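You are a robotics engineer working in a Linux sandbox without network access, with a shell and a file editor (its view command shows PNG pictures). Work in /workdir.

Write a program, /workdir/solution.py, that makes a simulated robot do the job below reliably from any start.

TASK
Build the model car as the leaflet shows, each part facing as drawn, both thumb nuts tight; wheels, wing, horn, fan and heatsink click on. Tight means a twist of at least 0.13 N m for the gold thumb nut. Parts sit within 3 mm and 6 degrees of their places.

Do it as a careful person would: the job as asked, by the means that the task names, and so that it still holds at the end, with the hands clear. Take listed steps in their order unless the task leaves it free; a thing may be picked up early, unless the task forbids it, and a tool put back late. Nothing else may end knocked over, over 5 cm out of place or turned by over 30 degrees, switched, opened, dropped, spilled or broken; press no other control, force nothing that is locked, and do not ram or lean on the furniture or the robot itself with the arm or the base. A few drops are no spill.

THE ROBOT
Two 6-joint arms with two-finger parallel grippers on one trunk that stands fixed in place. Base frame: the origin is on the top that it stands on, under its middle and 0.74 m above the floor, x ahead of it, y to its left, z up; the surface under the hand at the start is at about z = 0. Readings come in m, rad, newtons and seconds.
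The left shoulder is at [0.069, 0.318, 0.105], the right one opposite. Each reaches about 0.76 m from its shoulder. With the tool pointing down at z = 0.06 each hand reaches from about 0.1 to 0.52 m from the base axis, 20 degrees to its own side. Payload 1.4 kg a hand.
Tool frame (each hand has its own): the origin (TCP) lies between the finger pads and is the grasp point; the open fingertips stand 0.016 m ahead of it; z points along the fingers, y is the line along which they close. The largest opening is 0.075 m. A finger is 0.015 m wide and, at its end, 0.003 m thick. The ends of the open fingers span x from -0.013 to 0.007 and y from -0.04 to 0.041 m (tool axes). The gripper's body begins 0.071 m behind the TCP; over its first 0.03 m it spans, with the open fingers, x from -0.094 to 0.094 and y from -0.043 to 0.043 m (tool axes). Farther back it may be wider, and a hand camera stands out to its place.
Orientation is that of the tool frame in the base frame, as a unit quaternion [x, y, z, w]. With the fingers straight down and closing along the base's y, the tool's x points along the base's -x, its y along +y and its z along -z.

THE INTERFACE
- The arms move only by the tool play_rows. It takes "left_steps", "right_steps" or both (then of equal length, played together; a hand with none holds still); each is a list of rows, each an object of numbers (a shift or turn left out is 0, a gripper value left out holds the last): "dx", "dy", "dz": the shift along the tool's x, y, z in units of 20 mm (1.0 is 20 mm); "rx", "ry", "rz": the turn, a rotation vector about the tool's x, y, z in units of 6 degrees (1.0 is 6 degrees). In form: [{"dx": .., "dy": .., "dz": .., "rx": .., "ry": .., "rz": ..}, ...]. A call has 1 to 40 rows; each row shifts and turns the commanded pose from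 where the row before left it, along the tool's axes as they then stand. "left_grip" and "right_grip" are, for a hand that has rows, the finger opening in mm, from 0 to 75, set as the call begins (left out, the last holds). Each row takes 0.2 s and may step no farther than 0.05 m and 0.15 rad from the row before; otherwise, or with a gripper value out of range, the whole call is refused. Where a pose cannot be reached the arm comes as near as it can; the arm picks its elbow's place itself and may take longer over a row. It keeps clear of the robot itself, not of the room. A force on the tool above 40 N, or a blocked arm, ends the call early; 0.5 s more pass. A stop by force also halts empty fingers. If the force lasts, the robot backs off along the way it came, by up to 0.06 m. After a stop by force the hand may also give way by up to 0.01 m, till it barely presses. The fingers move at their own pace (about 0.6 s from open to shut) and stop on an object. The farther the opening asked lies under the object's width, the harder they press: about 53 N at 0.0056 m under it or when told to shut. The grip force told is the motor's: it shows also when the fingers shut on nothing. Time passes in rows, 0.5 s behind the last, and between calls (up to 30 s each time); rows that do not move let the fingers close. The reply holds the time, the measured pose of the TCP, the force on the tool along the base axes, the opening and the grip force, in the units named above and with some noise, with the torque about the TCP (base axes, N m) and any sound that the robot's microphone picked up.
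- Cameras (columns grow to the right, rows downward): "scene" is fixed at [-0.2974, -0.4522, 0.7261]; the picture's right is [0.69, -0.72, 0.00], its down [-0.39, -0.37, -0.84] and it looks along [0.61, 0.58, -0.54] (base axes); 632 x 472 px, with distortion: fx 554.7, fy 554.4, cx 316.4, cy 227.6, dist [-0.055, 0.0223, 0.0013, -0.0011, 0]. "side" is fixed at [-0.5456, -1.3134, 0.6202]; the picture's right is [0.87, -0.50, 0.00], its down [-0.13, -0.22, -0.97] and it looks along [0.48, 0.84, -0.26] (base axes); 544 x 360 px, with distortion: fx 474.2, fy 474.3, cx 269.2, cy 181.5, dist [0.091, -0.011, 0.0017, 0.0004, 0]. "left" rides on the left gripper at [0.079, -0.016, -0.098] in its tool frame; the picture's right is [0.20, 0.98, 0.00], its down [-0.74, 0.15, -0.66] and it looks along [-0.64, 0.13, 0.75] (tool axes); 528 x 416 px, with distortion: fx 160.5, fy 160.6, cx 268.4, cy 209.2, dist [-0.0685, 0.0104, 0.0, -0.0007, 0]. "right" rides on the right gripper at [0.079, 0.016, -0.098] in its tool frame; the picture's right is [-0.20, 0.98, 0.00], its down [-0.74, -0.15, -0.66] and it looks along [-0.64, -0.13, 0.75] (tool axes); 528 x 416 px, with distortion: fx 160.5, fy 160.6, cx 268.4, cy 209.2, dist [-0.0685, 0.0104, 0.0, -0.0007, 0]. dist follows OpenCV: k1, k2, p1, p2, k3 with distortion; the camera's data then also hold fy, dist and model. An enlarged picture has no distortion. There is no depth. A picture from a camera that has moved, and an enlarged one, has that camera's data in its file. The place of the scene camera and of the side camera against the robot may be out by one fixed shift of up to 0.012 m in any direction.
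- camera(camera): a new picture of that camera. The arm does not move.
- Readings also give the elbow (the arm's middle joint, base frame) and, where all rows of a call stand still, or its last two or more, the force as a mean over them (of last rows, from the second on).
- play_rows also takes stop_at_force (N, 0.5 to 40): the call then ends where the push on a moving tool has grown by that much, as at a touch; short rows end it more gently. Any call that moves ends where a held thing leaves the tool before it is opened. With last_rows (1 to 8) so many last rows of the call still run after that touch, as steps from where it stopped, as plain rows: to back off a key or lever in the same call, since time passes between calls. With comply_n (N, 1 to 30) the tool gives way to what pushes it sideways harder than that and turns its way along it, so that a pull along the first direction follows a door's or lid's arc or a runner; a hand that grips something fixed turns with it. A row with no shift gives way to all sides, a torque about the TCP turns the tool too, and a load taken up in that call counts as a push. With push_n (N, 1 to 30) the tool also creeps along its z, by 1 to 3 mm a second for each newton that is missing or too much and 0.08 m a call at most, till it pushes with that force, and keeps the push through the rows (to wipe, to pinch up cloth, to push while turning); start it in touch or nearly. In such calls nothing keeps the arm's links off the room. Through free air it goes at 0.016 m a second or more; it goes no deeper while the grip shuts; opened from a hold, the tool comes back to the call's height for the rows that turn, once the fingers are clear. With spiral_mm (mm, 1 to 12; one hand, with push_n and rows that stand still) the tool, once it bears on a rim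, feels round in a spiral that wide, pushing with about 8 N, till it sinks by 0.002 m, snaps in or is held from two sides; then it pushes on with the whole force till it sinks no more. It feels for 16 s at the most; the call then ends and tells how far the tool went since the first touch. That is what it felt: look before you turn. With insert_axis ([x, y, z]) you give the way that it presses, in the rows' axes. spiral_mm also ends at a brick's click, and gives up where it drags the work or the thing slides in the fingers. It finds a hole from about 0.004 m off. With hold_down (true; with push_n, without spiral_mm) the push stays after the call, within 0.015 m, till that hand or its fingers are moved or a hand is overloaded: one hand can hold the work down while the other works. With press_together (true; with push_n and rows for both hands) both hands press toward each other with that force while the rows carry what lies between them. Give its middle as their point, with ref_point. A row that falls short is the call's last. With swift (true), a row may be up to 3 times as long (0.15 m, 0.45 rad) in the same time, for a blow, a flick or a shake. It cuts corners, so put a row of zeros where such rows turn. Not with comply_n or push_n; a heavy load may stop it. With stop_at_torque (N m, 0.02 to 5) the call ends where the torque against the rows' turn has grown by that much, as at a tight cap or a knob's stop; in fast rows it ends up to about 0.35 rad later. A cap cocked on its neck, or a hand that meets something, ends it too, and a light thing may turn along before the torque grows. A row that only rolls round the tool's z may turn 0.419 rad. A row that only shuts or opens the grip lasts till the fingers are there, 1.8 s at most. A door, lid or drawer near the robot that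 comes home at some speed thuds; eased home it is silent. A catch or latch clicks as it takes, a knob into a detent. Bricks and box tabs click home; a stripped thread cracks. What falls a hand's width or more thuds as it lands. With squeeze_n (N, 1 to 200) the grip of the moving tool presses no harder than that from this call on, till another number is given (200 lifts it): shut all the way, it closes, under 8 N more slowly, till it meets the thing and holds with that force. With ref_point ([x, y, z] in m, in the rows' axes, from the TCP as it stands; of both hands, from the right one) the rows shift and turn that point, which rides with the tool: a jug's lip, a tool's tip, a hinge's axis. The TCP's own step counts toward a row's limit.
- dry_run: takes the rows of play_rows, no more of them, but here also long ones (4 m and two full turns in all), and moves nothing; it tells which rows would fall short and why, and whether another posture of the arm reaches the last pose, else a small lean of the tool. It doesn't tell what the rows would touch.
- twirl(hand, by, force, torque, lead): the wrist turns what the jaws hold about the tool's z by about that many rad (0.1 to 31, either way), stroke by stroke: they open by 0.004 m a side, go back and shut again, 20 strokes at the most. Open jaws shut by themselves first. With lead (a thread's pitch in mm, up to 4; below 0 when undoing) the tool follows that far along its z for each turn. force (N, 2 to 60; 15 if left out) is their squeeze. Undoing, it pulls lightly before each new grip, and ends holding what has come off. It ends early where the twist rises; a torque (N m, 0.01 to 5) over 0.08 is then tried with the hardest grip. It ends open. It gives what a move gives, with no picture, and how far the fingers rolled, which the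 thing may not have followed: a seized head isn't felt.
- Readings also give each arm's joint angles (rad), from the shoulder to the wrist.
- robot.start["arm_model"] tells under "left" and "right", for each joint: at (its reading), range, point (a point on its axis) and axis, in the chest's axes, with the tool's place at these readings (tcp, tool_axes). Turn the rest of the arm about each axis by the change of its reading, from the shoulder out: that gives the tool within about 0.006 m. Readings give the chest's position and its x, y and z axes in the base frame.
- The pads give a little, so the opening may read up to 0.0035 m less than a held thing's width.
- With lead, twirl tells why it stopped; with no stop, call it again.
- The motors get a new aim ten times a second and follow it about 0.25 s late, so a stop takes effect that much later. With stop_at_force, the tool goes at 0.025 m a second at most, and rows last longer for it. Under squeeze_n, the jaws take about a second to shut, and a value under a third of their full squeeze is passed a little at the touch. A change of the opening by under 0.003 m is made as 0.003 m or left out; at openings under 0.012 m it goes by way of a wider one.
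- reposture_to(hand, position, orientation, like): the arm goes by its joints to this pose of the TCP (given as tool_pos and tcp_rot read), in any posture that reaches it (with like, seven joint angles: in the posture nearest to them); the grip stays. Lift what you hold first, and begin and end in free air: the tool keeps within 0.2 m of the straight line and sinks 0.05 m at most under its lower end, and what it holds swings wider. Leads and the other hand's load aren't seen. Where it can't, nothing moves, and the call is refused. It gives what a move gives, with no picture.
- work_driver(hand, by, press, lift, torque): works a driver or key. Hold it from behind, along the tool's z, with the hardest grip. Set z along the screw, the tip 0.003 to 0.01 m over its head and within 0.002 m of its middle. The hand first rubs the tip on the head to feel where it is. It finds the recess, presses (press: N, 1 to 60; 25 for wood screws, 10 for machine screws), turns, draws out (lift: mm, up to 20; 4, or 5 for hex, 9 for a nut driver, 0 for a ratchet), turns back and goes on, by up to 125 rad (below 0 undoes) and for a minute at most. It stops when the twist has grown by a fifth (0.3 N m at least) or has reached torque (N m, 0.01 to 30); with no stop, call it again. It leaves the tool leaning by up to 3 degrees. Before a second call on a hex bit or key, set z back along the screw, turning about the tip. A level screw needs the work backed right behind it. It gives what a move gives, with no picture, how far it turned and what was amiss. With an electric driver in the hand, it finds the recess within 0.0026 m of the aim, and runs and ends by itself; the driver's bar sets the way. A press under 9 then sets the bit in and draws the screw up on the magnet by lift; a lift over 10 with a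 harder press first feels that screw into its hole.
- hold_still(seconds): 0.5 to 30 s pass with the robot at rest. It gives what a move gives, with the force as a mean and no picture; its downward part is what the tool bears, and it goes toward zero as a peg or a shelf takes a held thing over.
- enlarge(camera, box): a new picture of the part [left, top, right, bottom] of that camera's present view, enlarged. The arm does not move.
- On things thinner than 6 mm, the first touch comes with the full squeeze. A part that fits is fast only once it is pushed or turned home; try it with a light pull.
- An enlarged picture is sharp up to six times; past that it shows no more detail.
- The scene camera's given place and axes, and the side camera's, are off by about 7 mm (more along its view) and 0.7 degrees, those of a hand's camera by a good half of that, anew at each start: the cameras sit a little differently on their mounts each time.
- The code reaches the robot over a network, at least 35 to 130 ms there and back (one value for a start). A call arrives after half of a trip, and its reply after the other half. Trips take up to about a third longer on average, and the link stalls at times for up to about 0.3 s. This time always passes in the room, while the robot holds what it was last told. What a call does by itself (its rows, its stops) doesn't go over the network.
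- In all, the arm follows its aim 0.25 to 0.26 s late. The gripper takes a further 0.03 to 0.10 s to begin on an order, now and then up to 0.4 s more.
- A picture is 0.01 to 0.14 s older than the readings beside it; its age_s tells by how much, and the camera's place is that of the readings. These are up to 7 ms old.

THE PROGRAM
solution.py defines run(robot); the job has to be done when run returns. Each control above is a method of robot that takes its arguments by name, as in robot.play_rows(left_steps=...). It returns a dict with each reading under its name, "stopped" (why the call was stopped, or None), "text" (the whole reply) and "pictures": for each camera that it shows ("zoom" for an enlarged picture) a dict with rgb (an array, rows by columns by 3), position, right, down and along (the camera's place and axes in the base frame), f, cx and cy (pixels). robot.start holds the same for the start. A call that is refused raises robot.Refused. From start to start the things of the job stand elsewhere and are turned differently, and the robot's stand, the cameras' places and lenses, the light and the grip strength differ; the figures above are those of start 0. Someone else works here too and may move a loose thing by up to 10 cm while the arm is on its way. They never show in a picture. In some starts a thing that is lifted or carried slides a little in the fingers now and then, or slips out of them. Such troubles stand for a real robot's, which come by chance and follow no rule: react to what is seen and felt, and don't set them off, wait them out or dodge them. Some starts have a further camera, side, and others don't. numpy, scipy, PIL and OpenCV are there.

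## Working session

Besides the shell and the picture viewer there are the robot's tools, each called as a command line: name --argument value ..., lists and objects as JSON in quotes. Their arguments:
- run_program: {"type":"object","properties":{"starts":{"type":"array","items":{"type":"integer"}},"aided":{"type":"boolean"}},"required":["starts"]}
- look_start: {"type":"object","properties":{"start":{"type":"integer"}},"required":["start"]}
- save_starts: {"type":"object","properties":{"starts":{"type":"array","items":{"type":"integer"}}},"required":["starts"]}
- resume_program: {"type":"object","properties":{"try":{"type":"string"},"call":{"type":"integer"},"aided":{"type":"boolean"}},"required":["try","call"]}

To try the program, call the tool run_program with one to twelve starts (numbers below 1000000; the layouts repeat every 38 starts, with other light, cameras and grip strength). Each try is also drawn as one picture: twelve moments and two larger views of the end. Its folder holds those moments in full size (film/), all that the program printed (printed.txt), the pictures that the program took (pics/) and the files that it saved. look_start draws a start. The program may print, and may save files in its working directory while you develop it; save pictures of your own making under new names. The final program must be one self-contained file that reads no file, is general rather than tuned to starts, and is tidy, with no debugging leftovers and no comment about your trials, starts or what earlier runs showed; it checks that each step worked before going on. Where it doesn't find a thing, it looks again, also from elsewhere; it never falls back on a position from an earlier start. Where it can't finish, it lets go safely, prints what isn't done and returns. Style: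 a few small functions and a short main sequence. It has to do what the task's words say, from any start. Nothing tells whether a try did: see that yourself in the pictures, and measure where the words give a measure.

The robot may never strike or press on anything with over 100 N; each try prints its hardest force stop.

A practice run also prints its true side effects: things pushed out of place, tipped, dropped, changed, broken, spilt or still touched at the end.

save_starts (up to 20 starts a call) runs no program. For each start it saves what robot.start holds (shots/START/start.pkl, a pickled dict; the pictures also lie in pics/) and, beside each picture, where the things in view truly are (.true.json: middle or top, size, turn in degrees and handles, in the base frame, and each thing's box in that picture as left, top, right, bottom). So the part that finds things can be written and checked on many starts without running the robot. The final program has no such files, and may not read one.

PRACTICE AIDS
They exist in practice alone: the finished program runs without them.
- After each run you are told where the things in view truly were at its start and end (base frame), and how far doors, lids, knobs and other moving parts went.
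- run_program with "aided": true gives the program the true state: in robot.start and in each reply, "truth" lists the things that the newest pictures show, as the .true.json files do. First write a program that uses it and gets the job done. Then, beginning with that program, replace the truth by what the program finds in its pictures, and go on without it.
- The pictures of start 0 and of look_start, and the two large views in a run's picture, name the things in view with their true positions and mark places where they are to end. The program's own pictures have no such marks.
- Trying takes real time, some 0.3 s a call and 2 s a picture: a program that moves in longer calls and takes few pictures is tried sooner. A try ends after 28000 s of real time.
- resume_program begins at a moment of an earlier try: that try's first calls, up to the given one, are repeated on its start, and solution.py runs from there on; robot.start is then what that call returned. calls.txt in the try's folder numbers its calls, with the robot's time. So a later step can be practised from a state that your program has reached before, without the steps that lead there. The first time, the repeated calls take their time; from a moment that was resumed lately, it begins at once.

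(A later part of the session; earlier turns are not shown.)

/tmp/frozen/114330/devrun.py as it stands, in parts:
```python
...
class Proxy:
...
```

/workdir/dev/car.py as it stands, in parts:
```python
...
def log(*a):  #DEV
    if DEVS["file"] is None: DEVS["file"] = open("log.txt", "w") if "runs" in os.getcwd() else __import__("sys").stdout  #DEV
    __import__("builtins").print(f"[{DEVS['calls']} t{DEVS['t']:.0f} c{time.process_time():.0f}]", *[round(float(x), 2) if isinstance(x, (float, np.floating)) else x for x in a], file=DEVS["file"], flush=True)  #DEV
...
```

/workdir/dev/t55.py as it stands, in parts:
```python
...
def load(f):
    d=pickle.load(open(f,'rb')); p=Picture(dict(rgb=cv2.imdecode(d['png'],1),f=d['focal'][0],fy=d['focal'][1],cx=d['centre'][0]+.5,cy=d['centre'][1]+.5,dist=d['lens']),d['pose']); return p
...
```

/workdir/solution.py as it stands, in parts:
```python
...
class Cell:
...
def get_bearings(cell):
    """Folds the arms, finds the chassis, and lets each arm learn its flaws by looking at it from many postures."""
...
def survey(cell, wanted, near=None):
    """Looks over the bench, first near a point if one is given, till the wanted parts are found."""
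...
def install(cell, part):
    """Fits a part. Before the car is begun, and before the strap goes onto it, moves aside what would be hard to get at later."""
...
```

View /tmp/a.png

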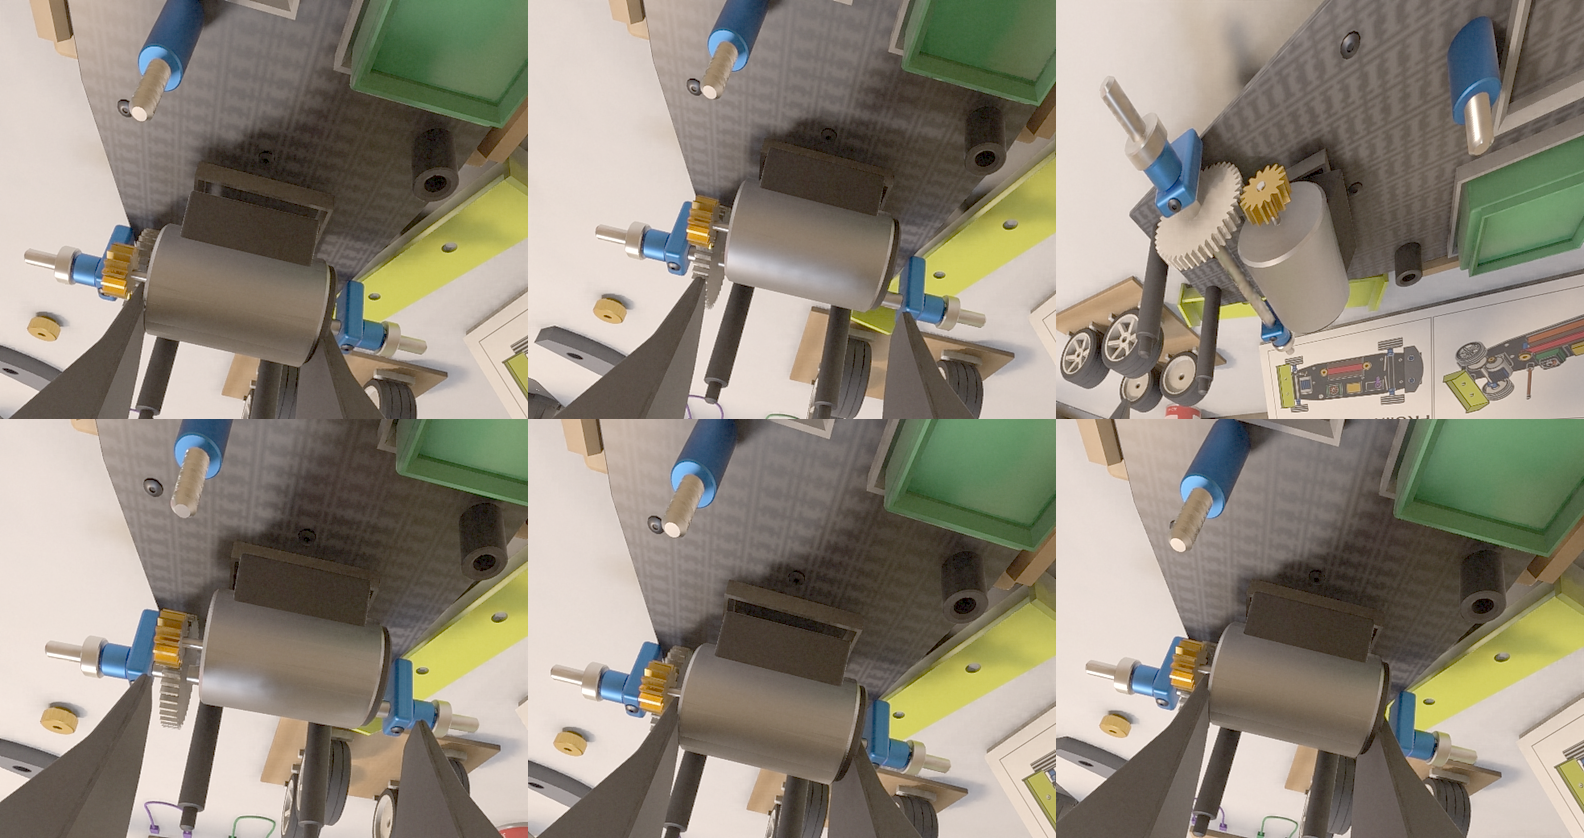

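```bash
cd /workdir; cat dev/devrun.py | cut -c1-240; cat dev/src/50_arm.py | sed -n 1,311p
```

```text
"""Dev harness: counts calls, saves and restores checkpoints."""
import sys, pickle, traceback, os
sys.path.insert(0,'/workdir/dev')
import car
from car import *
car.print=lambda *a:None
import time; T0=time.time(); LIMIT=5400
class Proxy:
    def __init__(s, robot): s._r=robot; s.start=robot.start; s.Refused=robot.Refused
    def __getattr__(s, k):
        if k.startswith('_'): raise AttributeError(k)
        f=getattr(s._r,k)
        def g(**a):
            DEVS['calls']+=1
            if time.time()-T0>LIMIT: log('TIMEOUT'); raise SystemExit
            return f(**a)
        return g
    def __reduce__(s): return (type(None),())
def resume(robot, run, call):
    import glob
    f=glob.glob(f'/workdir/runs/{run}/ck{call:04d}_*.pkl')[0]
    cell=pickle.load(open(f,'rb')); cell.robot=Proxy(robot); DEVS['calls']=call
    refresh(cell)
    for a in cell.arms:
        a.robot=cell.robot; old=a.tool; a.take(robot.start)
    return cell
def guard(f,*a):
    try: return f(*a)
    except Exception: log('CRASH',traceback.format_exc())
    except SystemExit:
        if f.__name__ in('install','recover'): raise
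def startno(): return int(os.getcwd().split('start')[-1].split('_')[0])
def compare(cell):
    from mock import truth
    T=truth(startno())
    for p in cell.parts:
        if p.slot is not None: continue
        c=[t for t in T if t.name==p.name and t.pose is not None]
        if p.pose is None: log('CMP',p.name,'MISSING',[t.pose[:2,3] for t in c]); continue
        if not c: log('CMP',p.name,'no truth',p.pose[:3,3]); continue
        t=min(c,key=lambda t:norm(t.middle-p.middle)); log('CMP',p.name,p.middle-t.middle,gap(p.pose@p.folds,t.pose)[1].min())
def offline(run, tag):
    import glob
    f=sorted(glob.glob(f'/workdir/runs/*{run}*/ck*{tag}*.pkl'))[-1]; DEVS['save']=False
    cell=pickle.load(open(f,'rb')); refresh(cell); return cell
def refresh(cell):
    cell.strap=cell.parts[9]; cell.__dict__.setdefault('bench',HERE); cell.__dict__.setdefault('leaflet',HERE)
    for a in cell.arms:
        a.__dict__.setdefault('felt',None)
        if a.holding is False: a.holding=None
    for p,n in zip(cell.parts,kit()):
        for k,v in n.__dict__.items():
            if k not in p.__dict__ or k not in ('pose','fitted','placed','fast','lost_at','dropped','stuck'): setattr(p,k,v)
def why(cell,arm,part,pose,way,slack=8,top=6,wanted=None):
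    G=(pose@part.folds[:,None]@part.grasps); W=np.broadcast_to(part.widths,G.shape[:2]); m=np.ones(G.shape[:2],bool)&(True if wanted is None else wanted); G=G[m]; W=np.minimum(W[m]+slack,75)
    Q=np.array([arm.joints(shift(*o)@G) for o in along(np.array(way,float),12)]); ok=~np.isnan(Q[...,0]).any(0); print(arm.name,'reachable at 0:',(~np.isnan(Q[0,:,0])).sum(),'all way:',ok.sum(),'of',len(G))
    if not ok.any(): return
    sc=cell.scene(arm,part); Q=Q[:,ok]; G=G[ok]; W=W[ok]; R=np.array([arm.room(q,sc,W) for q in Q]); nf=arm.balls[:,4].nonzero()[0].size; R[...,nf:]-=3; best=R.min((0,2))
    names={id(TABLE):'TABLE',id(CHASSIS):'CHASSIS',id(RACKS):'RACKS',id(ROD_RACK):'ROD_RACK',id(ROOM):'ROOM',id(LEAFLET):'LEAFLET',id(TRUNK):'TRUNK',id(FOOT):'FOOT'}
    for i in np.argsort(-best)[:top]:
        k,b=np.unravel_index(R[:,i].argmin(),R[:,i].shape); r=[arm.room(Q[k,i],[e],W[i])[b] for e in sc]; e=sc[np.argmin(r)]
        print('  room',best[i].round(1),'tilt',np.degrees(np.arccos(-G[i,2,2])).round(),'step',k,'ball',b,'finger' if b<nf else arm.balls[b,:3] if b<len(arm.balls) else 'arm',('SELF' if arm.room(Q[k,i],[],W[i])[b]<=min(r) else names.get(id(
def jac(q):
    T=links(q)[3]; J=np.zeros((6,6))
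    for i in range(6):
        d=np.zeros(6); d[i]=1e-5; U=links(q+d)[3]
        J[:3,i]=(U-T)[:3,3]/1e-5/1000; J[3:,i]=Rotation.from_matrix(U[:3,:3]@T[:3,:3].T).as_rotvec()/1e-5
    return J
def tell(arm,tag=''):
    W=np.r_[arm.reply[arm.name+'_contact_force'],arm.reply[arm.name+'_ft_torque']]; e=solve(arm.command)-arm.q; tau=-jac(arm.q).T@W
    log(tag,'W',W,'e',e*1000,'tau',tau,'K',np.round(tau/e),'tool',arm.tool[:3,3],arm.reply.get('heard'))
def full(robot,first=0,cell=None):
    if cell is None:
        cell=Cell(Proxy(robot)); get_bearings(cell); checkpoint(cell,'bearings')
        try: survey(cell,cell.parts)
        except Trouble as t: log('TROUBLE',t)
        compare(cell); checkpoint(cell,'survey')
    bad=0
    for p in cell.parts[first:]:
        if not p.fitted and not guard(install,cell,p):
            log('GIVEUP',p.name); bad+=1
            if bad>1 or p.name in('battery','strap'): break
            guard(recover,cell)
            for q in cell.parts:
                if (p.name,q.name) in (('servo','horn'),('speed controller','fan'),('motor','heatsink')): q.fitted=True
            p.fitted=True
    for arm in cell.arms: cell.make_way(arm)
    log('END',sum(p.fitted for p in cell.parts),'bad',bad,[p.name for p in cell.parts if not p.fitted][:1])
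def prepass(robot):
    cell=Cell(Proxy(robot)); get_bearings(cell); checkpoint(cell,'bearings')
    try: survey(cell,cell.parts)
    except Trouble as t: log('TROUBLE',t)
    compare(cell); checkpoint(cell,'survey')
    for p in cell.parts:
        if p.slot is None: persist(cell,p,True)
    for p in cell.parts:
        if p.slot is None and p.stuck: persist(cell,p,True)
    log('END',[p.name for p in cell.parts if p.slot is None and (p.pose is None or hemmed_in(cell,p))])
def peeks(robot):
    cell=Cell(Proxy(robot)); get_bearings(cell); checkpoint(cell,'bearings')
    try: survey(cell,cell.parts)
    except Trouble as t: log('TROUBLE',t)
    compare(cell); checkpoint(cell,'survey')
    keep={p:p.pose for p in cell.parts}
    for k in range(2):
      for end in 1,-1:
        for p in cell.parts:
            if p.slot is None and p.pose is not None and outside(p.middle[None],CHASSIS.low,CHASSIS.high)[0]<25 and abs(p.middle[0])<70 and p.body.high[2]<26: p.pose=None
        if cell.parts[5].pose is not None and abs(cell.parts[5].pose[:2,3]).max()>330: cell.parts[5].pose=None
        guard(peek,cell,end)
        for p in cell.parts: p.pose=keep[p]
    log('END')
# ---------------------------------------------------------------- the arms

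FINGER = [(16, -1, 7, -0.2, 2.9), (-7.2, -24.5, 6, 0.3, 7.1), (-55.6, -69, 7.8, 3.9, 25.3)]  # z, x from, x to, y from, y to
PALM = box(-44, 0, 104, 118, -86, -56, "skip") + rod(-44, 0, 32, -185, -86, "skip")
WRIST_BALLS = np.array([(-65, 0, 0, 46), (0, 0, -20, 42), (-40, 0, -60, 46), (0, 0, -74, 48)])
FORE_BALLS = np.array([(0, 0, 0, 55), (-35, 0, 45, 55), (-25, 0, 100, 48), (-15, 0, 150, 45), (-8, 0, 200, 45)])
UPPER_BALLS = np.array([(0, 0, 150, 45), (0, 0, 210, 48)])
HOME = np.array([0, -0.6, 1.3, 1.15, 0, 0])
FLAWS = np.r_[25, 20, 10, rad([0.6, 1, 1.5]), 1.5, 1, 2.5, rad([0.5] * 3), rad([0.7, 0.7, 4, 0.8, 2.5]), rad([0.3, 0.2, 0.3, 0.3])]
BASE, HAND, OFFSETS, SAGGING = slice(0, 6), slice(6, 12), slice(12, 17), slice(17, 21)
STIFFNESS = np.array([80, 80, 80, 10, 10, 10])  # N m/rad
DRAG = np.array([2, 6, 4.5, 5, 3.5, 3]) / 1000  # how far friction keeps each joint behind its command
SAG, PLAY, JITTER = rad([0.45, 0.05, 0.3, -0.4]), rad(0.12), spread(0.3, 0.3, 0.3, 0.08, 0.08, 0.08)


def fingers(opening, paint="skip"):
    rings = [np.array([(x0, y0, z), (x1, y0, z), (x1, y1, z), (x0, y1, z)]) + (0, opening / 2, 0) for z, x0, x1, y0, y1 in FINGER]
    return [Solid(a * (1, side, 1), b * (1, side, 1), paint) for a, b in zip(rings, rings[1:]) for side in (1, -1)]


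def hand_balls():
    """Balls that fill the hand: x, y, z, radius, and how each follows the opening."""
    balls = []
    for z in 14.4, 10, 4, -3, -12, -23, -36, -50:
        x0, x1, y0, y1 = (np.interp(-z, -np.array(FINGER)[:, 0], np.array(FINGER)[:, k]) for k in range(1, 5))
        radius = (y1 - y0) / 2
        for x in np.linspace(x0 + radius, x1 - radius, 2 + int((x1 - x0) / (3 * radius + 3))):
            balls += [(x, side * (y0 + radius), z, radius + 0.03 * (14 - z), side / 2) for side in (1, -1)]
    balls += [(x, y, -74, 18, 0) for x in (-83, -57, -32, -7) for y in (-32, 0, 32)]
    balls += [(-44, 0, z, 35, 0) for z in (-105, -140)] + [(83, 0, -103, 22, 0), (50, 0, -118, 19, 0), (15, 0, -118, 19, 0)]
    return np.array(balls)


HAND_BALLS = hand_balls()


def hand_at(opening, balls=HAND_BALLS):
    return balls[:, :3] + np.multiply.outer(opening, np.outer(balls[:, 4], (0, 1, 0)))


def camera_pose(data):
    pose = shift(*1000 * np.asarray(data["position"]))
    pose[:3, :3] = Rotation.from_matrix(np.c_[data["right"], data["down"], data["along"]]).as_matrix()
    return pose


LIMBS = [Body(solids) for solids in (box(0, 0, 100, 100, -40, UPPER + 50, "skip"), box(-20, 0, 130, 100, -50, FORE + 45, "skip"),
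                                     box(-30, 0, 160, 90, -120, 45, "skip"), PALM + fingers(20) + box(50, 0, 110, 70, -135, -80, "skip"))]


class Arm:
    """One arm. Its readings are off, so it keeps a model of its flaws that it learns from pictures of the chassis."""

    def __init__(self, robot, name):
        self.robot, self.name, self.sign = robot, name, np.array([-1, 1, 1, 1, -1, -1] if name == "left" else [1] * 6)
        axes = 1000 * (np.array(robot.start["arm_model"][name]["point"]) + robot.start["chest position"])
        self.foot = self.base = shift(*axes[0, :2], axes[1, 2])
        self.trim, self.holding, self.snapped, self.held, self.felt = HERE, None, False, 0.0, None
        self.q, self.slack, self.load, self.grasp, self.shunned = np.zeros(6), 0.0, None, None, []
        self.take(robot.start)
        self.command, self.opening = self.reading, self.width
        self.mount = inv(self.foot @ self.reading) @ camera_pose(robot.start["pictures"][name])
        self.lens = dict(robot.start["pictures"][name])
        self.flaws, self.doubt, self.sightings, self.sureness = np.zeros(len(FLAWS)), np.diag(FLAWS ** 2), [], 0
        self.belief = self.flaws, inv(self.doubt)
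        self.balls = HAND_BALLS.copy()
        self.balls[-3:, 1] = self.mount[1, 3] * np.array([1, 0.6, 0.3])

    def take(self, reply):
        """Takes over the readings of a reply."""
        angles = (np.array(reply[self.name + "_joint angles"])[[0, 1, 3, 4, 5, 6]] - [0, 0, 0, 0, np.pi / 2, 0]) * self.sign
        self.reading = links(angles)[3]
        self.reading[:3, 3] = 1000 * np.array(reply[self.name + "_tool_pos"]) - self.foot[:3, 3]
        q = solve(self.reading)
        q = q if np.abs(q - angles).max() < 0.004 else angles
        self.slack, self.q = np.clip(self.slack - (q[0] - self.q[0]), -PLAY, PLAY), q
        self.reply, self.width = reply, 1000 * reply[self.name + "_width"]
        for sound in re.findall(r"\b(snap|pop)\b", reply.get("text", "")):
            self.snapped = sound == "snap"

    # ---- where things truly are

    @staticmethod
    def errors(q, flaws):
        """True joint angles less their readings: fixed offsets, and the sag under the arm's weight."""
        _, fore, wrist, tool = links(q)
        elbow, heel, hand = (norm(frame[..., :2, 3], axis=-1) for frame in (fore, wrist @ shift(z=-WRIST), tool @ shift(-44, 0, -90)))
        loads = np.stack([(hand + 0.8 * heel + 0.8 * elbow) / 1000, (hand + 0.8 * heel - 1.8 * elbow) / 500, (hand - heel) / 150,
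                          np.sin(q[..., 4])], -1)
        return np.r_[0, flaws[OFFSETS]] + loads * (SAG + flaws[SAGGING]) @ np.eye(4, 6, 1)

    def frames(self, q, flaws=None):
        """The links and the tool in the world, at these readings."""
        flaws = self.flaws if flaws is None else flaws
        *frames, tool = (self.trim @ self.base @ motion(flaws[BASE]) @ frame for frame in links(q + self.errors(q, flaws)))
        return *frames, tool @ motion(flaws[HAND])

    def joints(self, tool, margin=0.01):
        """The readings at which the tool is truly at these poses; NaN where it can't get."""
        true = solve(inv(self.trim @ self.base @ motion(self.flaws[BASE])) @ tool @ inv(motion(self.flaws[HAND])))
        q = true - self.errors(true - np.r_[0, self.flaws[OFFSETS]], self.flaws)
        return np.where(((q > LOWEST + margin) & (q < HIGHEST - margin)).all(-1, keepdims=True), q, np.nan)

    def nearest(self, tool):
        """The readings that bring the tool to a pose or, if that is just out of reach, close to it."""
        q = self.joints(tool, -0.25)
        if not np.isnan(q[0]):
            found = least_squares(lambda q: step_of(inv(tool) @ self.frames(q)[3]) * (1, 1, 1, 50, 50, 50),
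                                  np.clip(q, LOWEST + 0.011, HIGHEST - 0.011), bounds=(LOWEST + 0.01, HIGHEST - 0.01), max_nfev=8)
            if norm(found.fun) < 6:
                return found.x
        raise Trouble(f"the {self.name} arm can't reach that far")

    @property
    def posture(self):
        return self.q + [self.slack, 0, 0, 0, 0, 0]

    @property
    def tool(self):
        return self.frames(self.posture)[3]

    def sensitivity(self, q):
        """How each flaw moves the camera, in the world's axes."""
        back = inv(self.frames(q)[3])
        return np.stack([step_of(self.frames(q, self.flaws + 1e-4 * probe)[3] @ back) / 1e-4 for probe in np.eye(len(FLAWS))], -1)

    def camera_doubt(self):
        slopes, to_world = self.sensitivity(self.posture), adjoint(self.tool @ self.mount)
        return slopes @ self.doubt @ slopes.T + to_world @ JITTER @ to_world.T

    def learn(self, camera, told):
        """Adds where a picture shows the camera to be, and fits the flaws to all such pictures."""
        self.trim, to_world = HERE, adjoint(camera)
        self.sightings.append((self.posture, camera, inv(inv(told + 1e-9 * np.eye(6)) + to_world @ JITTER @ to_world.T)))
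        postures, cameras, trusts = (np.array(column) for column in zip(*self.sightings))
        slopes, (believed, trust) = self.sensitivity(postures), self.belief
        for round_ in range(4):
            misses = step_of(cameras @ inv(self.frames(postures)[3] @ self.mount))
            weights = trusts / (1 + np.einsum("ni,nij,nj->n", misses, trusts, misses) / 12 * (round_ > 0))[:, None, None]
            weighted = slopes.swapaxes(1, 2) @ weights
            self.doubt = inv((weighted @ slopes).sum(0) + trust)
            self.flaws = self.flaws + self.doubt @ (np.einsum("nij,nj->i", weighted, misses) - trust @ (self.flaws - believed))
        self.trim = camera @ inv(self.tool @ self.mount)

    def allow_for_play(self, times=1):
        """Sums up the pictures so far, and allows that the chassis has since shifted on its stand."""
        into_base = adjoint(inv(self.base))
        self.doubt[BASE, BASE] += times ** 2 * into_base @ spread(0.7, 1.2, 0, 0, 0, 0.25) @ into_base.T
        self.belief, self.sightings = (self.flaws, inv(self.doubt)), []

    def room(self, q, scene, opening, load=np.zeros((0, 3))):
        """How far each ball of the hand, of its load (points in the tool's frame) and of the arm stays from a scene."""
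        upper, fore, wrist, tool = self.frames(q)
        groups = [(tool, hand_at(opening, self.balls), self.balls[:, 3]), (tool, load, np.full(load.shape[-2], 0.5))]
        groups += [(frame, balls[:, :3], balls[:, 3]) for frame, balls in ((wrist, WRIST_BALLS), (fore, FORE_BALLS), (upper, UPPER_BALLS))]
        centres = np.concatenate([carry(frame, points) for frame, points, _ in groups], -2)
        radii, held = np.concatenate([radii for _, _, radii in groups]), len(self.balls) + load.shape[-2]
        room = clearance(scene, centres, radii)
        local = carry(inv(upper), centres[..., :held, :])
        local[..., 2] -= np.clip(local[..., 2], 0, UPPER)
        room[..., :held] = np.minimum(room[..., :held], norm(local, axis=-1) - radii[:held] - np.select([radii[:held] < 15, radii[:held] == 22], [56, 53], 44))
        return room

    def cargo(self):
        return carry(inv(self.grasp), self.load.skin) if self.load else np.zeros((0, 3))

    def bulk(self):
        """The arm where it rests while the other one works."""
        return zip(LIMBS, self.frames(HOME if self.holding is None else self.holding))

    def hand(self):
        """What the hand hides from its own camera."""
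        return Body(fingers(self.width) + PALM), self.tool

    # ---- moving

    def rows(self, poses):
        steps = step_of(inv(np.r_[[self.command], poses[:-1]]) @ poses) / np.repeat([20, rad(6)], 3)
        return {self.name + "_steps": [dict(zip(("dx", "dy", "dz", "rx", "ry", "rz"), map(float, step))) for step in steps]}

    def allows(self, tool):
        """Whether the robot's own guard lets the hand come to a pose."""
        q = self.joints(tool)
        above = np.r_[q[0], HOME[1:]]
        postures = np.r_[np.linspace(self.q, above, 9)[1:], np.linspace(above, q, 9)[1:]]
        return "last pose" not in self.robot.dry_run(**self.rows(links(postures)[3]))["text"]

    def play(self, postures, grip=None, **options):
        """Plays rows through these readings. Tells whether they all ran."""
        poses = links(np.array(postures))[3] if len(postures) else self.command[None]
        poses = np.concatenate([straight(last, pose, 48, 8.4) for last, pose in zip([self.command, *poses], poses)])
        if grip is not None:
            self.opening = options[self.name + "_grip"] = float(np.clip(grip, 0, 75))
        for chunk in np.array_split(poses, 1 + (len(poses) - 1) // 40):
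            before = self.q  #DEV
            try:
                self.take(self.robot.play_rows(**self.rows(chunk), **options))
            except self.robot.Refused as refusal:
                raise Trouble(refusal) from refusal
            self.command = chunk[-1]
            note_reply(self, options, before, chunk)  #DEV
            halted = self.reply["stopped"] or "out of reach" in self.reply["text"]
            if halted:
                self.command = self.reading
            if self.load and self.width < self.held / 2:
                part, self.load = self.load, None
                part.lose(self.tool[:3, 3])
                raise Trouble(f"the {part.name} has slipped out of the fingers")
            if halted:
                return False
        return True

    def through(self, corners):
        """Postures, a row apart, that lead by the joints from the command through these corners."""
        postures, last = [], solve(self.command)
        for corner in corners:
            samples = links(np.linspace(last, corner, 11))[3]
            far, turned = gap(samples[:-1], samples[1:])
            count = 1 + int(10 * max(far.max() / 32, turned.max() / 7.5))
            postures += [*np.linspace(last, corner, count + 1)[1:], corner]
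            last = corner
        return postures

    def swing(self, corners, grip=None):
        self.trim = HERE
        if not self.play(self.through(corners)[:-1], grip):
            raise Trouble(f"the {self.name} arm was stopped on its way")
        self.restate(self.command)

    def loaded(self, q, spot, force):
        """The command at which the soft joints, held at a posture, press a spot of the tool's frame with just that force.
        The force is slanted where it would be too much for the wrist."""
        points = carry(self.frames(q + np.eye(7, 6, -1) / 1000)[3], [spot])[:, 0]
        yields = (points[1:] - points[0]) / STIFFNESS[:, None]
        excess = yields[3] @ force - np.clip(yields[3] @ force, -0.15, 0.15)
        return np.clip(q + yields @ (force - excess * yields[3] / (yields[3] @ yields[3])), LOWEST + 0.01, HIGHEST - 0.01)

    def bear(self, point, force):
        """Presses a point with a force, in calls so short that the arm isn't taken to be blocked."""
        return all(self.play([q, q]) for q in self.through([self.loaded(self.q, carry(inv(self.tool), [point])[0], force)])[:-1])

    def restate(self, command):
        """Gives a pose close by outright: rows only add to the last command, and a push or a stop shifts that."""
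        pose = self.foot @ command
        try:
            self.take(self.robot.reposture_to(hand=self.name, position=list(pose[:3, 3] / 1000), like=self.reply[self.name + "_joint angles"],
                                              orientation=list(Rotation.from_matrix(pose[:3, :3]).as_quat())))
            self.command = command
        except self.robot.Refused as refusal:
            log("  REFUSED", refusal)  #DEV
            self.command = self.reading

    def line(self, goal, pace):
        tools = straight(self.tool, goal, pace, 4)
        return np.array([self.nearest(tool) if np.isnan(q[0]) else q for tool, q in zip(tools, self.joints(tools))])

    def slide(self, goal, pace=10.0, **options):
        postures = self.line(goal, pace)
        return self.play(postures + DRAG * np.clip((postures[-1] - self.q) / 0.004, -1, 1), **options)

    def settle(self, goal, within=0.5, tries=8, free=(0, 0, 1)):
        """Nudges the command till the joints' friction has let the tool come to a pose; along one way it may be further off."""
        for _ in range(tries):
            miss = (self.tool - goal)[:3, 3]
            note_settle(self, goal)  #DEV
            if norm(miss - 0.6 * (miss @ free) * np.array(free)) < within and gap(self.tool, goal)[1] < 0.6 + within:
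                return
            target = self.line(goal, 100)[-1]
            if not self.play([target + 0.7 * (solve(self.command) - target) + 0.7 * np.clip(target - self.posture, -0.02, 0.02)]):
                return

    def ease(self, goal, pace=9.0):
        """Goes to a pose by stages, so that the hand doesn't stray, nor press on if something is in its way."""
        for tool in straight(self.tool, goal, pace, 4):
            self.slide(tool, 4.5)
            if gap(self.tool, tool)[0] > 3.5: log("    ease", (self.tool - tool)[:3, 3])  #DEV
            if gap(self.tool, tool)[0] > max(13 if self.load else 9, (norm(self.reading[:2, 3]) / 177) ** 2):
                self.shunned.append(goal)
                raise Trouble(f"something is in the way of the {self.name} hand")
            self.settle(tool, 1.2, 2, (0, 0, 0))

    def grip(self, opening, **options):
        self.play([], opening, **options)

    # ---- seeing

    def picture(self, point=None, radius=None):
        """A picture from the hand; with a point, an enlarged one of the ball round it."""
        camera = self.tool @ self.mount
        if point is None:
            return Picture(self.robot.camera(camera=self.name)["pictures"][self.name], camera)
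        wide = Picture(self.lens, camera)
        corners = wide.pixels(point + radius * unit(np.array(list(itertools.product((-1, 0, 1), repeat=3)))))
        zoom = np.clip((wide.size / (np.ptp(corners, axis=0) + 1)).min(), 1.1, 5)
        corner = np.clip((corners.min(0) + corners.max(0) - wide.size / zoom) / 2, 0, wide.size - wide.size / zoom)
        frame = [int(value) for value in np.r_[corner, corner + wide.size / zoom]]
        return Picture(self.robot.enlarge(camera=self.name, box=frame)["pictures"]["zoom"], camera)

    def find_fingers(self):
        """Corrects the camera's place on the hand by where it sees the open fingers, if it sees them better than before."""
        picture, body = self.picture(carry(self.tool, [(0, 0, -4)])[0], 42), Body(fingers(self.width, "black"))
        backdrop = (Body(box(0, 0, 2000, 2000, 200, 210, "table")), self.tool)
        for offset in np.concatenate([far * np.eye(3) for far in (5, -5, 11, -11)]):
            guess = fit(picture, body, self.tool @ shift(*offset), spread(5, 5, 5, 0.03, 0.03, 0.03), [backdrop], (4, 2))[0]
            pose, _, share = fit(picture, body, guess, spread(2, 2, 2, 0.2, 0.2, 0.2), [backdrop], (1, 1))
            sureness = share - gap(pose, self.tool)[1] / 10
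            if sureness > max(0.35, self.sureness):
                log("fingers", self.name, share, sureness, step_of(inv(self.tool) @ pose) * DEG)  #DEV
                self.mount, self.sureness = inv(pose) @ picture.pose, sureness
```

```bash
cd /workdir; export OMP_NUM_THREADS=1; cat >> dev/devrun.py <<'E'
class Spy(Proxy):
    names=('car motor',)
    def __getattr__(s,k):
        g=Proxy.__getattr__(s,k)
        def h(**a):
            r=g(**a)
            if k in('enlarge','camera'):
                for t in r.get('truth') or []:
                    if not getattr(s,'_told',0): log('FORMAT',t); s._told=1
                    if any(n in str(t.get('name','')) for n in s.names): log('TRUE',{k:(np.round(np.array(v)*1000,1) if k in('middle','top','size') else v) for k,v in t.items() if k not in('box','handles','name')})
            return r
        return h
def motors(robot,times=3):
    global LIMIT; LIMIT=640
    cell=Cell(Spy(robot)); get_bearings(cell)
    try: survey(cell,cell.parts)
    except Trouble as t: log('TROUBLE',t)
    p=cell.parts[3]
    for k in range(times):
        p.fitted=p.placed=p.fast=False
        if not install(cell,p): break
    log('END')
E
cat dev/full | sed 's/guard(full,robot)/guard($1,robot)/' > dev/task; chmod +x dev/task; dev/task motors; cat solution.py; ls shots | head -3; f=$(ls shots/*/*.true.json shots/*/pics/*.true.json 2>/dev/null | head -1); head -c 700 $f
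```

```text
import sys; sys.path.insert(0,'/tmp/frozen/125034')
from devrun import *
def run(robot): guard(motors,robot)
0
1
10
{"time_s": 0.0, "things": [{"name": "car motor", "centre": [0.17, 0.039, 0.022], "size": [0.036, 0.068, 0.044], "yaw": -103.0, "tilt": 0, "foot_top_z": [0.0, 0.044]}, {"name": "steering servo", "centre": [0.493, 0.254, 0.017], "size": [0.04, 0.02, 0.034], "yaw": -130.0, "tilt": 0, "foot_top_z": [0.0, 0.034], "box": [76, 250, 102, 264]}, {"name": "yellow receiver", "centre": [0.176, 0.287, 0.009], "size": [0.036, 0.026, 0.017], "yaw": 139.0, "tilt": 0, "foot_top_z": [0.0, 0.017], "box": [-4, 73, 6, 104]}, {"name": "green speed controller", "centre": [0.3, 0.454, 0.012], "size": [0.04, 0.034, 0.024], "yaw": -92.0, "tilt": 0, "foot_top_z": [0.0, 0.024], "box": [139, 189, 176, 221]}, {"name": "h
```

```bash
cd /workdir; export OMP_NUM_THREADS=1; python3 - <<'E'
s=open('dev/devrun.py').read()
a=s.index("                    if any(n in str(t.get('name','')) for n in s.names)"); b=s.index("\n",a)
s=s[:a]+"                    if any(n in str(t.get('name','')) for n in s.names): log('TRUE',t['name'][:7],np.array(t.get('centre',0))*1000,t.get('yaw'),t.get('tilt'),np.array(t.get('foot_top_z',0))*1000)"+s[b:]
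s=s.replace("names=('car motor',)","names=('car motor','chassis')")
open('dev/devrun.py','w').write(s)
E
dev/task motors; python3 - <<'E'
import json,glob
f=sorted(glob.glob('/workdir/shots/0/**/*scene*.true.json',recursive=True))[0]
for t in json.load(open(f))['things']: print({k:v for k,v in t.items() if k!='box'})
E
```

```text
{'name': 'car motor', 'centre': [0.17, 0.039, 0.022], 'size': [0.036, 0.068, 0.044], 'yaw': -103.0, 'tilt': 0, 'foot_top_z': [0.0, 0.044]}
{'name': 'steering servo', 'centre': [0.493, 0.254, 0.017], 'size': [0.04, 0.02, 0.034], 'yaw': -130.0, 'tilt': 0, 'foot_top_z': [0.0, 0.034]}
{'name': 'yellow receiver', 'centre': [0.176, 0.287, 0.009], 'size': [0.036, 0.026, 0.017], 'yaw': 139.0, 'tilt': 0, 'foot_top_z': [0.0, 0.017]}
{'name': 'green speed controller', 'centre': [0.3, 0.454, 0.012], 'size': [0.04, 0.034, 0.024], 'yaw': -92.0, 'tilt': 0, 'foot_top_z': [0.0, 0.024]}
{'name': 'hardcase battery', 'centre': [0.259, 0.048, 0.012], 'size': [0.094, 0.046, 0.024], 'yaw': -89.0, 'tilt': 0, 'foot_top_z': [0.0, 0.024]}
{'name': 'battery strap', 'centre': [0.245, 0.23, 0.012], 'size': [0.138, 0.017, 0.004], 'yaw': -90.0, 'tilt': 0, 'foot_top_z': [0.01, 0.014]}
{'name': 'front bumper', 'centre': [0.075, 0.486, 0.008], 'size': [0.043, 0.124, 0.015], 'yaw': 56.0, 'tilt': 0, 'foot_top_z': [0.0, 0.015]}
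{'name': 'body post', 'centre': [0.475, 0.59, 0.04], 'size': [0.013, 0.013, 0.07], 'yaw': -90.0, 'tilt': 0, 'foot_top_z': [0.005, 0.075]}
{'name': 'body post', 'centre': [0.475, 0.54, 0.04], 'size': [0.013, 0.013, 0.07], 'yaw': -90.0, 'tilt': 0, 'foot_top_z': [0.005, 0.075]}
{'name': 'aerial tube', 'centre': [0.474, 0.487, 0.061], 'size': [0.006, 0.006, 0.112], 'yaw': -90.0, 'tilt': 3, 'foot_top_z': [0.005, 0.117]}
{'name': 'motor heatsink', 'centre': [0.477, -0.203, 0.009], 'size': [0.03, 0.03, 0.017], 'yaw': -142.0, 'tilt': 0, 'foot_top_z': [0.0, 0.017]}
{'name': 'steering horn', 'centre': [0.474, 0.4, 0.006], 'size': [0.016, 0.032, 0.011], 'yaw': 89.0, 'tilt': 0, 'foot_top_z': [0.0, 0.011]}
{'name': 'cooling fan', 'centre': [0.543, 0.563, 0.006], 'size': [0.028, 0.028, 0.012], 'yaw': 17.0, 'tilt': 0, 'foot_top_z': [0.0, 0.012]}
{'name': 'gold thumb nut', 'centre': [0.123, 0.357, 0.007], 'size': [0.022, 0.022, 0.014], 'yaw': -25.0, 'tilt': 0, 'foot_top_z': [0.0, 0.014]}
{'name': 'gold thumb nut', 'centre': [0.409, 0.444, 0.007], 'size': [0.022, 0.022, 0.014], 'yaw': -63.0, 'tilt': 0, 'foot_top_z': [0.0, 0.014]}
{'name': 'rear wing', 'centre': [0.339, -0.066, 0.011], 'size': [0.049, 0.145, 0.022], 'yaw': 3.0, 'tilt': 0, 'foot_top_z': [0.0, 0.022]}
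```

run_program --starts '[312,260,274,298,304]' --aided true

```text
start 312: the program ran to its end; ended at 358 s after 219 calls; force stops 0; side effects: car motor is still touched; picture: runs/058_start312/film.png
truly, at the start (base frame, m): car motor middle [0.178, 0.063, 0.022], turned 83.0 degrees; steering servo middle [0.241, 0.552, 0.017], turned 48.0 degrees; yellow receiver middle [0.576, 0.658, 0.009], turned -55.0 degrees; green speed controller middle [0.122, 0.412, 0.012], turned -14.0 degrees; hardcase battery middle [0.167, 0.178, 0.012], turned -168.0 degrees; battery strap middle [0.245, 0.38, 0.012], turned -90.0 degrees; front bumper middle [0.314, 0.836, 0.008], turned -88.0 degrees; body post middle [0.475, 0.74, 0.04], turned -90.0 degrees; body post middle [0.475, 0.69, 0.04], turned -90.0 degrees; aerial tube middle [0.474, 0.637, 0.061], turned -90.0 degrees; motor heatsink middle [0.219, 0.274, 0.009], turned -77.0 degrees; cooling fan middle [0.155, 0.644, 0.006], turned 49.0 degrees; gold thumb nut middle [0.375, 0.728, 0.007], turned -171.0 degrees; rear wing middle [0.448, 0.216, 0.011], turned 178.0 degrees; car wheel middle [0.44, 0.089, 0.034], turned -90.0 degrees; car wheel middle [0.52, 0.089, 0.034], turned -90.0 degrees
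truly, at the end (base frame, m): car motor middle [0.382, 0.253, 0.099], turned -90.0 degrees; steering servo middle [0.241, 0.552, 0.017], turned 48.0 degrees; yellow receiver middle [0.576, 0.658, 0.009], turned -55.0 degrees; green speed controller middle [0.122, 0.412, 0.012], turned -14.0 degrees; hardcase battery middle [0.167, 0.178, 0.012], turned -168.0 degrees; battery strap middle [0.245, 0.38, 0.012], turned -90.0 degrees; front bumper middle [0.314, 0.836, 0.008], turned -88.0 degrees; body post middle [0.475, 0.74, 0.04], turned -90.0 degrees; body post middle [0.475, 0.69, 0.04], turned -90.0 degrees; aerial tube middle [0.474, 0.637, 0.061], turned -90.0 degrees; motor heatsink middle [0.219, 0.274, 0.009], turned -77.0 degrees; cooling fan middle [0.155, 0.644, 0.006], turned 49.0 degrees; gold thumb nut middle [0.406, 0.573, 0.007], turned -134.0 degrees; rear wing middle [0.448, 0.216, 0.011], turned 178.0 degrees; car wheel middle [0.44, 0.089, 0.034], turned -90.0 degrees; car wheel middle [0.52, 0.089, 0.034], turned -90.0 degrees

start 260: the program ran to its end; ended at 385 s after 272 calls; force stops 0; side effects: car motor is still touched; picture: runs/058_start260/film.png
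truly, at the start (base frame, m): car motor middle [0.467, -0.067, 0.022], turned 97.0 degrees; steering servo middle [0.286, 0.694, 0.017], turned 172.0 degrees; yellow receiver middle [0.283, 0.506, 0.009], turned 146.0 degrees; green speed controller middle [0.011, 0.621, 0.012], turned -77.0 degrees; hardcase battery middle [0.166, 0.228, 0.012], turned -32.0 degrees; battery strap middle [0.195, 0.38, 0.012], turned -90.0 degrees; front bumper middle [0.13, 0.681, 0.008], turned 100.0 degrees; body post middle [0.425, 0.74, 0.04], turned -90.0 degrees; body post middle [0.425, 0.69, 0.04], turned -90.0 degrees; aerial tube middle [0.424, 0.637, 0.061], turned -90.0 degrees; motor heatsink middle [0.136, 0.395, 0.009], turned -88.0 degrees; steering horn middle [0.444, 0.444, 0.006], turned 63.0 degrees; cooling fan middle [0.382, 0.582, 0.006], turned -162.0 degrees; gold thumb nut middle [0.134, 0.516, 0.007], turned -52.0 degrees; gold thumb nut middle [0.301, 0.82, 0.007], turned -98.0 degrees; rear wing middle [0.142, 0.097, 0.011], turned 41.0 degrees
truly, at the end (base frame, m): car motor middle [0.333, 0.254, 0.06], turned -92.0 degrees; steering servo middle [0.286, 0.694, 0.017], turned 172.0 degrees; yellow receiver middle [0.283, 0.506, 0.009], turned 146.0 degrees; green speed controller middle [0.011, 0.621, 0.012], turned -77.0 degrees; hardcase battery middle [0.166, 0.228, 0.012], turned -32.0 degrees; battery strap middle [0.195, 0.38, 0.012], turned -90.0 degrees; front bumper middle [0.13, 0.681, 0.008], turned 100.0 degrees; body post middle [0.425, 0.74, 0.04], turned -90.0 degrees; body post middle [0.425, 0.69, 0.04], turned -90.0 degrees; aerial tube middle [0.424, 0.637, 0.061], turned -90.0 degrees; motor heatsink middle [0.136, 0.395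, 0.009], turned -88.0 degrees; steering horn middle [0.444, 0.444, 0.006], turned 63.0 degrees; gold thumb nut middle [0.134, 0.516, 0.007], turned -52.0 degrees; rear wing middle [0.142, 0.097, 0.011], turned 41.0 degrees; car wheel middle [0.39, 0.089, 0.034], turned -90.0 degrees; car wheel middle [0.47, 0.089, 0.034], turned -90.0 degrees

start 274: the program ran to its end; ended at 338 s after 267 calls; force stops 0; side effects: car motor is still touched; picture: runs/058_start274/film.png
truly, at the start (base frame, m): car motor middle [0.178, 0.063, 0.022], turned 83.0 degrees; steering servo middle [0.241, 0.552, 0.017], turned 48.0 degrees; yellow receiver middle [0.576, 0.658, 0.009], turned -55.0 degrees; green speed controller middle [0.122, 0.412, 0.012], turned -14.0 degrees; hardcase battery middle [0.167, 0.178, 0.012], turned -168.0 degrees; battery strap middle [0.245, 0.38, 0.012], turned -90.0 degrees; front bumper middle [0.314, 0.836, 0.008], turned -88.0 degrees; body post middle [0.475, 0.74, 0.04], turned -90.0 degrees; body post middle [0.475, 0.69, 0.04], turned -90.0 degrees; aerial tube middle [0.474, 0.637, 0.061], turned -90.0 degrees; motor heatsink middle [0.219, 0.274, 0.009], turned -77.0 degrees; steering horn middle [0.301, 0.683, 0.006], turned -43.0 degrees; cooling fan middle [0.155, 0.644, 0.006], turned 49.0 degrees; gold thumb nut middle [0.375, 0.728, 0.007], turned -171.0 degrees; rear wing middle [0.448, 0.216, 0.011], turned 178.0 degrees; car wheel middle [0.44, 0.089, 0.034], turned -90.0 degrees
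truly, at the end (base frame, m): car motor middle [0.382, 0.254, 0.059], turned -91.0 degrees; steering servo middle [0.241, 0.552, 0.017], turned 48.0 degrees; yellow receiver middle [0.576, 0.658, 0.009], turned -55.0 degrees; green speed controller middle [0.122, 0.412, 0.012], turned -14.0 degrees; hardcase battery middle [0.167, 0.178, 0.012], turned -168.0 degrees; battery strap middle [0.245, 0.38, 0.012], turned -90.0 degrees; front bumper middle [0.314, 0.836, 0.008], turned -88.0 degrees; body post middle [0.475, 0.74, 0.04], turned -90.0 degrees; body post middle [0.475, 0.69, 0.04], turned -90.0 degrees; aerial tube middle [0.474, 0.637, 0.061], turned -90.0 degrees; motor heatsink middle [0.219, 0.274, 0.009], turned -77.0 degrees; steering horn middle [0.301, 0.683, 0.006], turned -43.0 degrees; cooling fan middle [0.155, 0.644, 0.006], turned 49.0 degrees; gold thumb nut middle [0.375, 0.728, 0.007], turned -171.0 degrees; rear wing middle [0.448, 0.216, 0.011], turned 178.0 degrees; car wheel middle [0.44, 0.089, 0.034], turned -90.0 degrees

start 298: the program ran to its end; ended at 330 s after 274 calls; force stops 0; side effects: none; picture: runs/058_start298/film.png
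truly, at the start (base frame, m): car motor middle [0.467, -0.067, 0.022], turned 97.0 degrees; steering servo middle [0.286, 0.694, 0.017], turned 172.0 degrees; yellow receiver middle [0.283, 0.506, 0.009], turned 146.0 degrees; green speed controller middle [0.011, 0.621, 0.012], turned -77.0 degrees; hardcase battery middle [0.166, 0.228, 0.012], turned -32.0 degrees; battery strap middle [0.195, 0.38, 0.012], turned -90.0 degrees; front bumper middle [0.13, 0.681, 0.008], turned 100.0 degrees; body post middle [0.425, 0.74, 0.04], turned -90.0 degrees; body post middle [0.425, 0.69, 0.04], turned -90.0 degrees; aerial tube middle [0.424, 0.637, 0.061], turned -90.0 degrees; motor heatsink middle [0.136, 0.395, 0.009], turned -88.0 degrees; steering horn middle [0.444, 0.444, 0.006], turned 63.0 degrees; cooling fan middle [0.382, 0.582, 0.006], turned -162.0 degrees; gold thumb nut middle [0.134, 0.516, 0.007], turned -52.0 degrees; gold thumb nut middle [0.301, 0.82, 0.007], turned -98.0 degrees; rear wing middle [0.142, 0.097, 0.011], turned 41.0 degrees
truly, at the end (base frame, m): car motor middle [0.333, 0.254, 0.055], turned -90.0 degrees; steering servo middle [0.286, 0.694, 0.017], turned 172.0 degrees; yellow receiver middle [0.283, 0.506, 0.009], turned 146.0 degrees; green speed controller middle [0.011, 0.621, 0.012], turned -77.0 degrees; hardcase battery middle [0.166, 0.228, 0.012], turned -32.0 degrees; battery strap middle [0.195, 0.38, 0.012], turned -90.0 degrees; front bumper middle [0.13, 0.681, 0.008], turned 100.0 degrees; cooling fan middle [0.382, 0.582, 0.006], turned -162.0 degrees; rear wing middle [0.142, 0.097, 0.011], turned 41.0 degrees; car wheel middle [0.39, 0.089, 0.034], turned -90.0 degrees; car wheel middle [0.47, 0.089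, 0.034], turned -90.0 degrees; car wheel middle [0.39, 0.021, 0.034], turned -90.0 degrees; car wheel middle [0.47, 0.021, 0.034], turned -90.0 degrees; tail far stub axle middle [0.409, 0.225, 0.054], turned to 0.0 degrees (shut 0.0, open 360.0); tail near stub axle middle [0.269, 0.225, 0.054], turned to -0.0 degrees (shut 0.0, open 360.0); car chassis middle [0.34, 0.372, 0.068], turned -90.0 degrees
truly, parts that move: tail far stub axle turns from 0 (shut) to 360 (open) degrees: 0 at the start, 0 to 0 on the way, 0 at the end; tail near stub axle turns from 0 (shut) to 360 (open) degrees: -0 at the start, -0 to -0 on the way, -0 at the end

start 304: the program ran to its end; ended at 348 s after 266 calls; force stops 0; side effects: car motor is still touched; picture: runs/058_start304/film.png
truly, at the start (base frame, m): car motor middle [0.17, 0.039, 0.022], turned -103.0 degrees; steering servo middle [0.493, 0.254, 0.017], turned -130.0 degrees; yellow receiver middle [0.176, 0.287, 0.009], turned 139.0 degrees; green speed controller middle [0.3, 0.454, 0.012], turned -92.0 degrees; hardcase battery middle [0.259, 0.048, 0.012], turned -89.0 degrees; battery strap middle [0.245, 0.23, 0.012], turned -90.0 degrees; front bumper middle [0.075, 0.486, 0.008], turned 56.0 degrees; body post middle [0.475, 0.59, 0.04], turned -90.0 degrees; body post middle [0.475, 0.54, 0.04], turned -90.0 degrees; aerial tube middle [0.474, 0.487, 0.061], turned -90.0 degrees; motor heatsink middle [0.477, -0.203, 0.009], turned -142.0 degrees; steering horn middle [0.474, 0.4, 0.006], turned 89.0 degrees; cooling fan middle [0.543, 0.563, 0.006], turned 17.0 degrees; gold thumb nut middle [0.123, 0.357, 0.007], turned -25.0 degrees; gold thumb nut middle [0.409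, 0.444, 0.007], turned -63.0 degrees; rear wing middle [0.339, -0.066, 0.011], turned 3.0 degrees
truly, at the end (base frame, m): car motor middle [0.384, 0.106, 0.056], turned -89.0 degrees; steering servo middle [0.493, 0.254, 0.017], turned -130.0 degrees; yellow receiver middle [0.176, 0.287, 0.009], turned 139.0 degrees; green speed controller middle [0.3, 0.454, 0.012], turned -92.0 degrees; hardcase battery middle [0.259, 0.048, 0.012], turned -89.0 degrees; battery strap middle [0.245, 0.23, 0.012], turned -90.0 degrees; front bumper middle [0.075, 0.486, 0.008], turned 56.0 degrees; body post middle [0.475, 0.59, 0.04], turned -90.0 degrees; body post middle [0.475, 0.54, 0.04], turned -90.0 degrees; aerial tube middle [0.474, 0.487, 0.061], turned -90.0 degrees; motor heatsink middle [0.477, -0.203, 0.009], turned -142.0 degrees; steering horn middle [0.474, 0.4, 0.006], turned 89.0 degrees; cooling fan middle [0.543, 0.563, 0.006], turned 17.0 degrees; gold thumb nut middle [0.123, 0.357, 0.007], turned -25.0 degrees; gold thumb nut middle [0.409, 0.444, 0.007], turned -63.0 degrees; rear wing middle [0.339, -0.066, 0.011], turned 3.0 degrees
```

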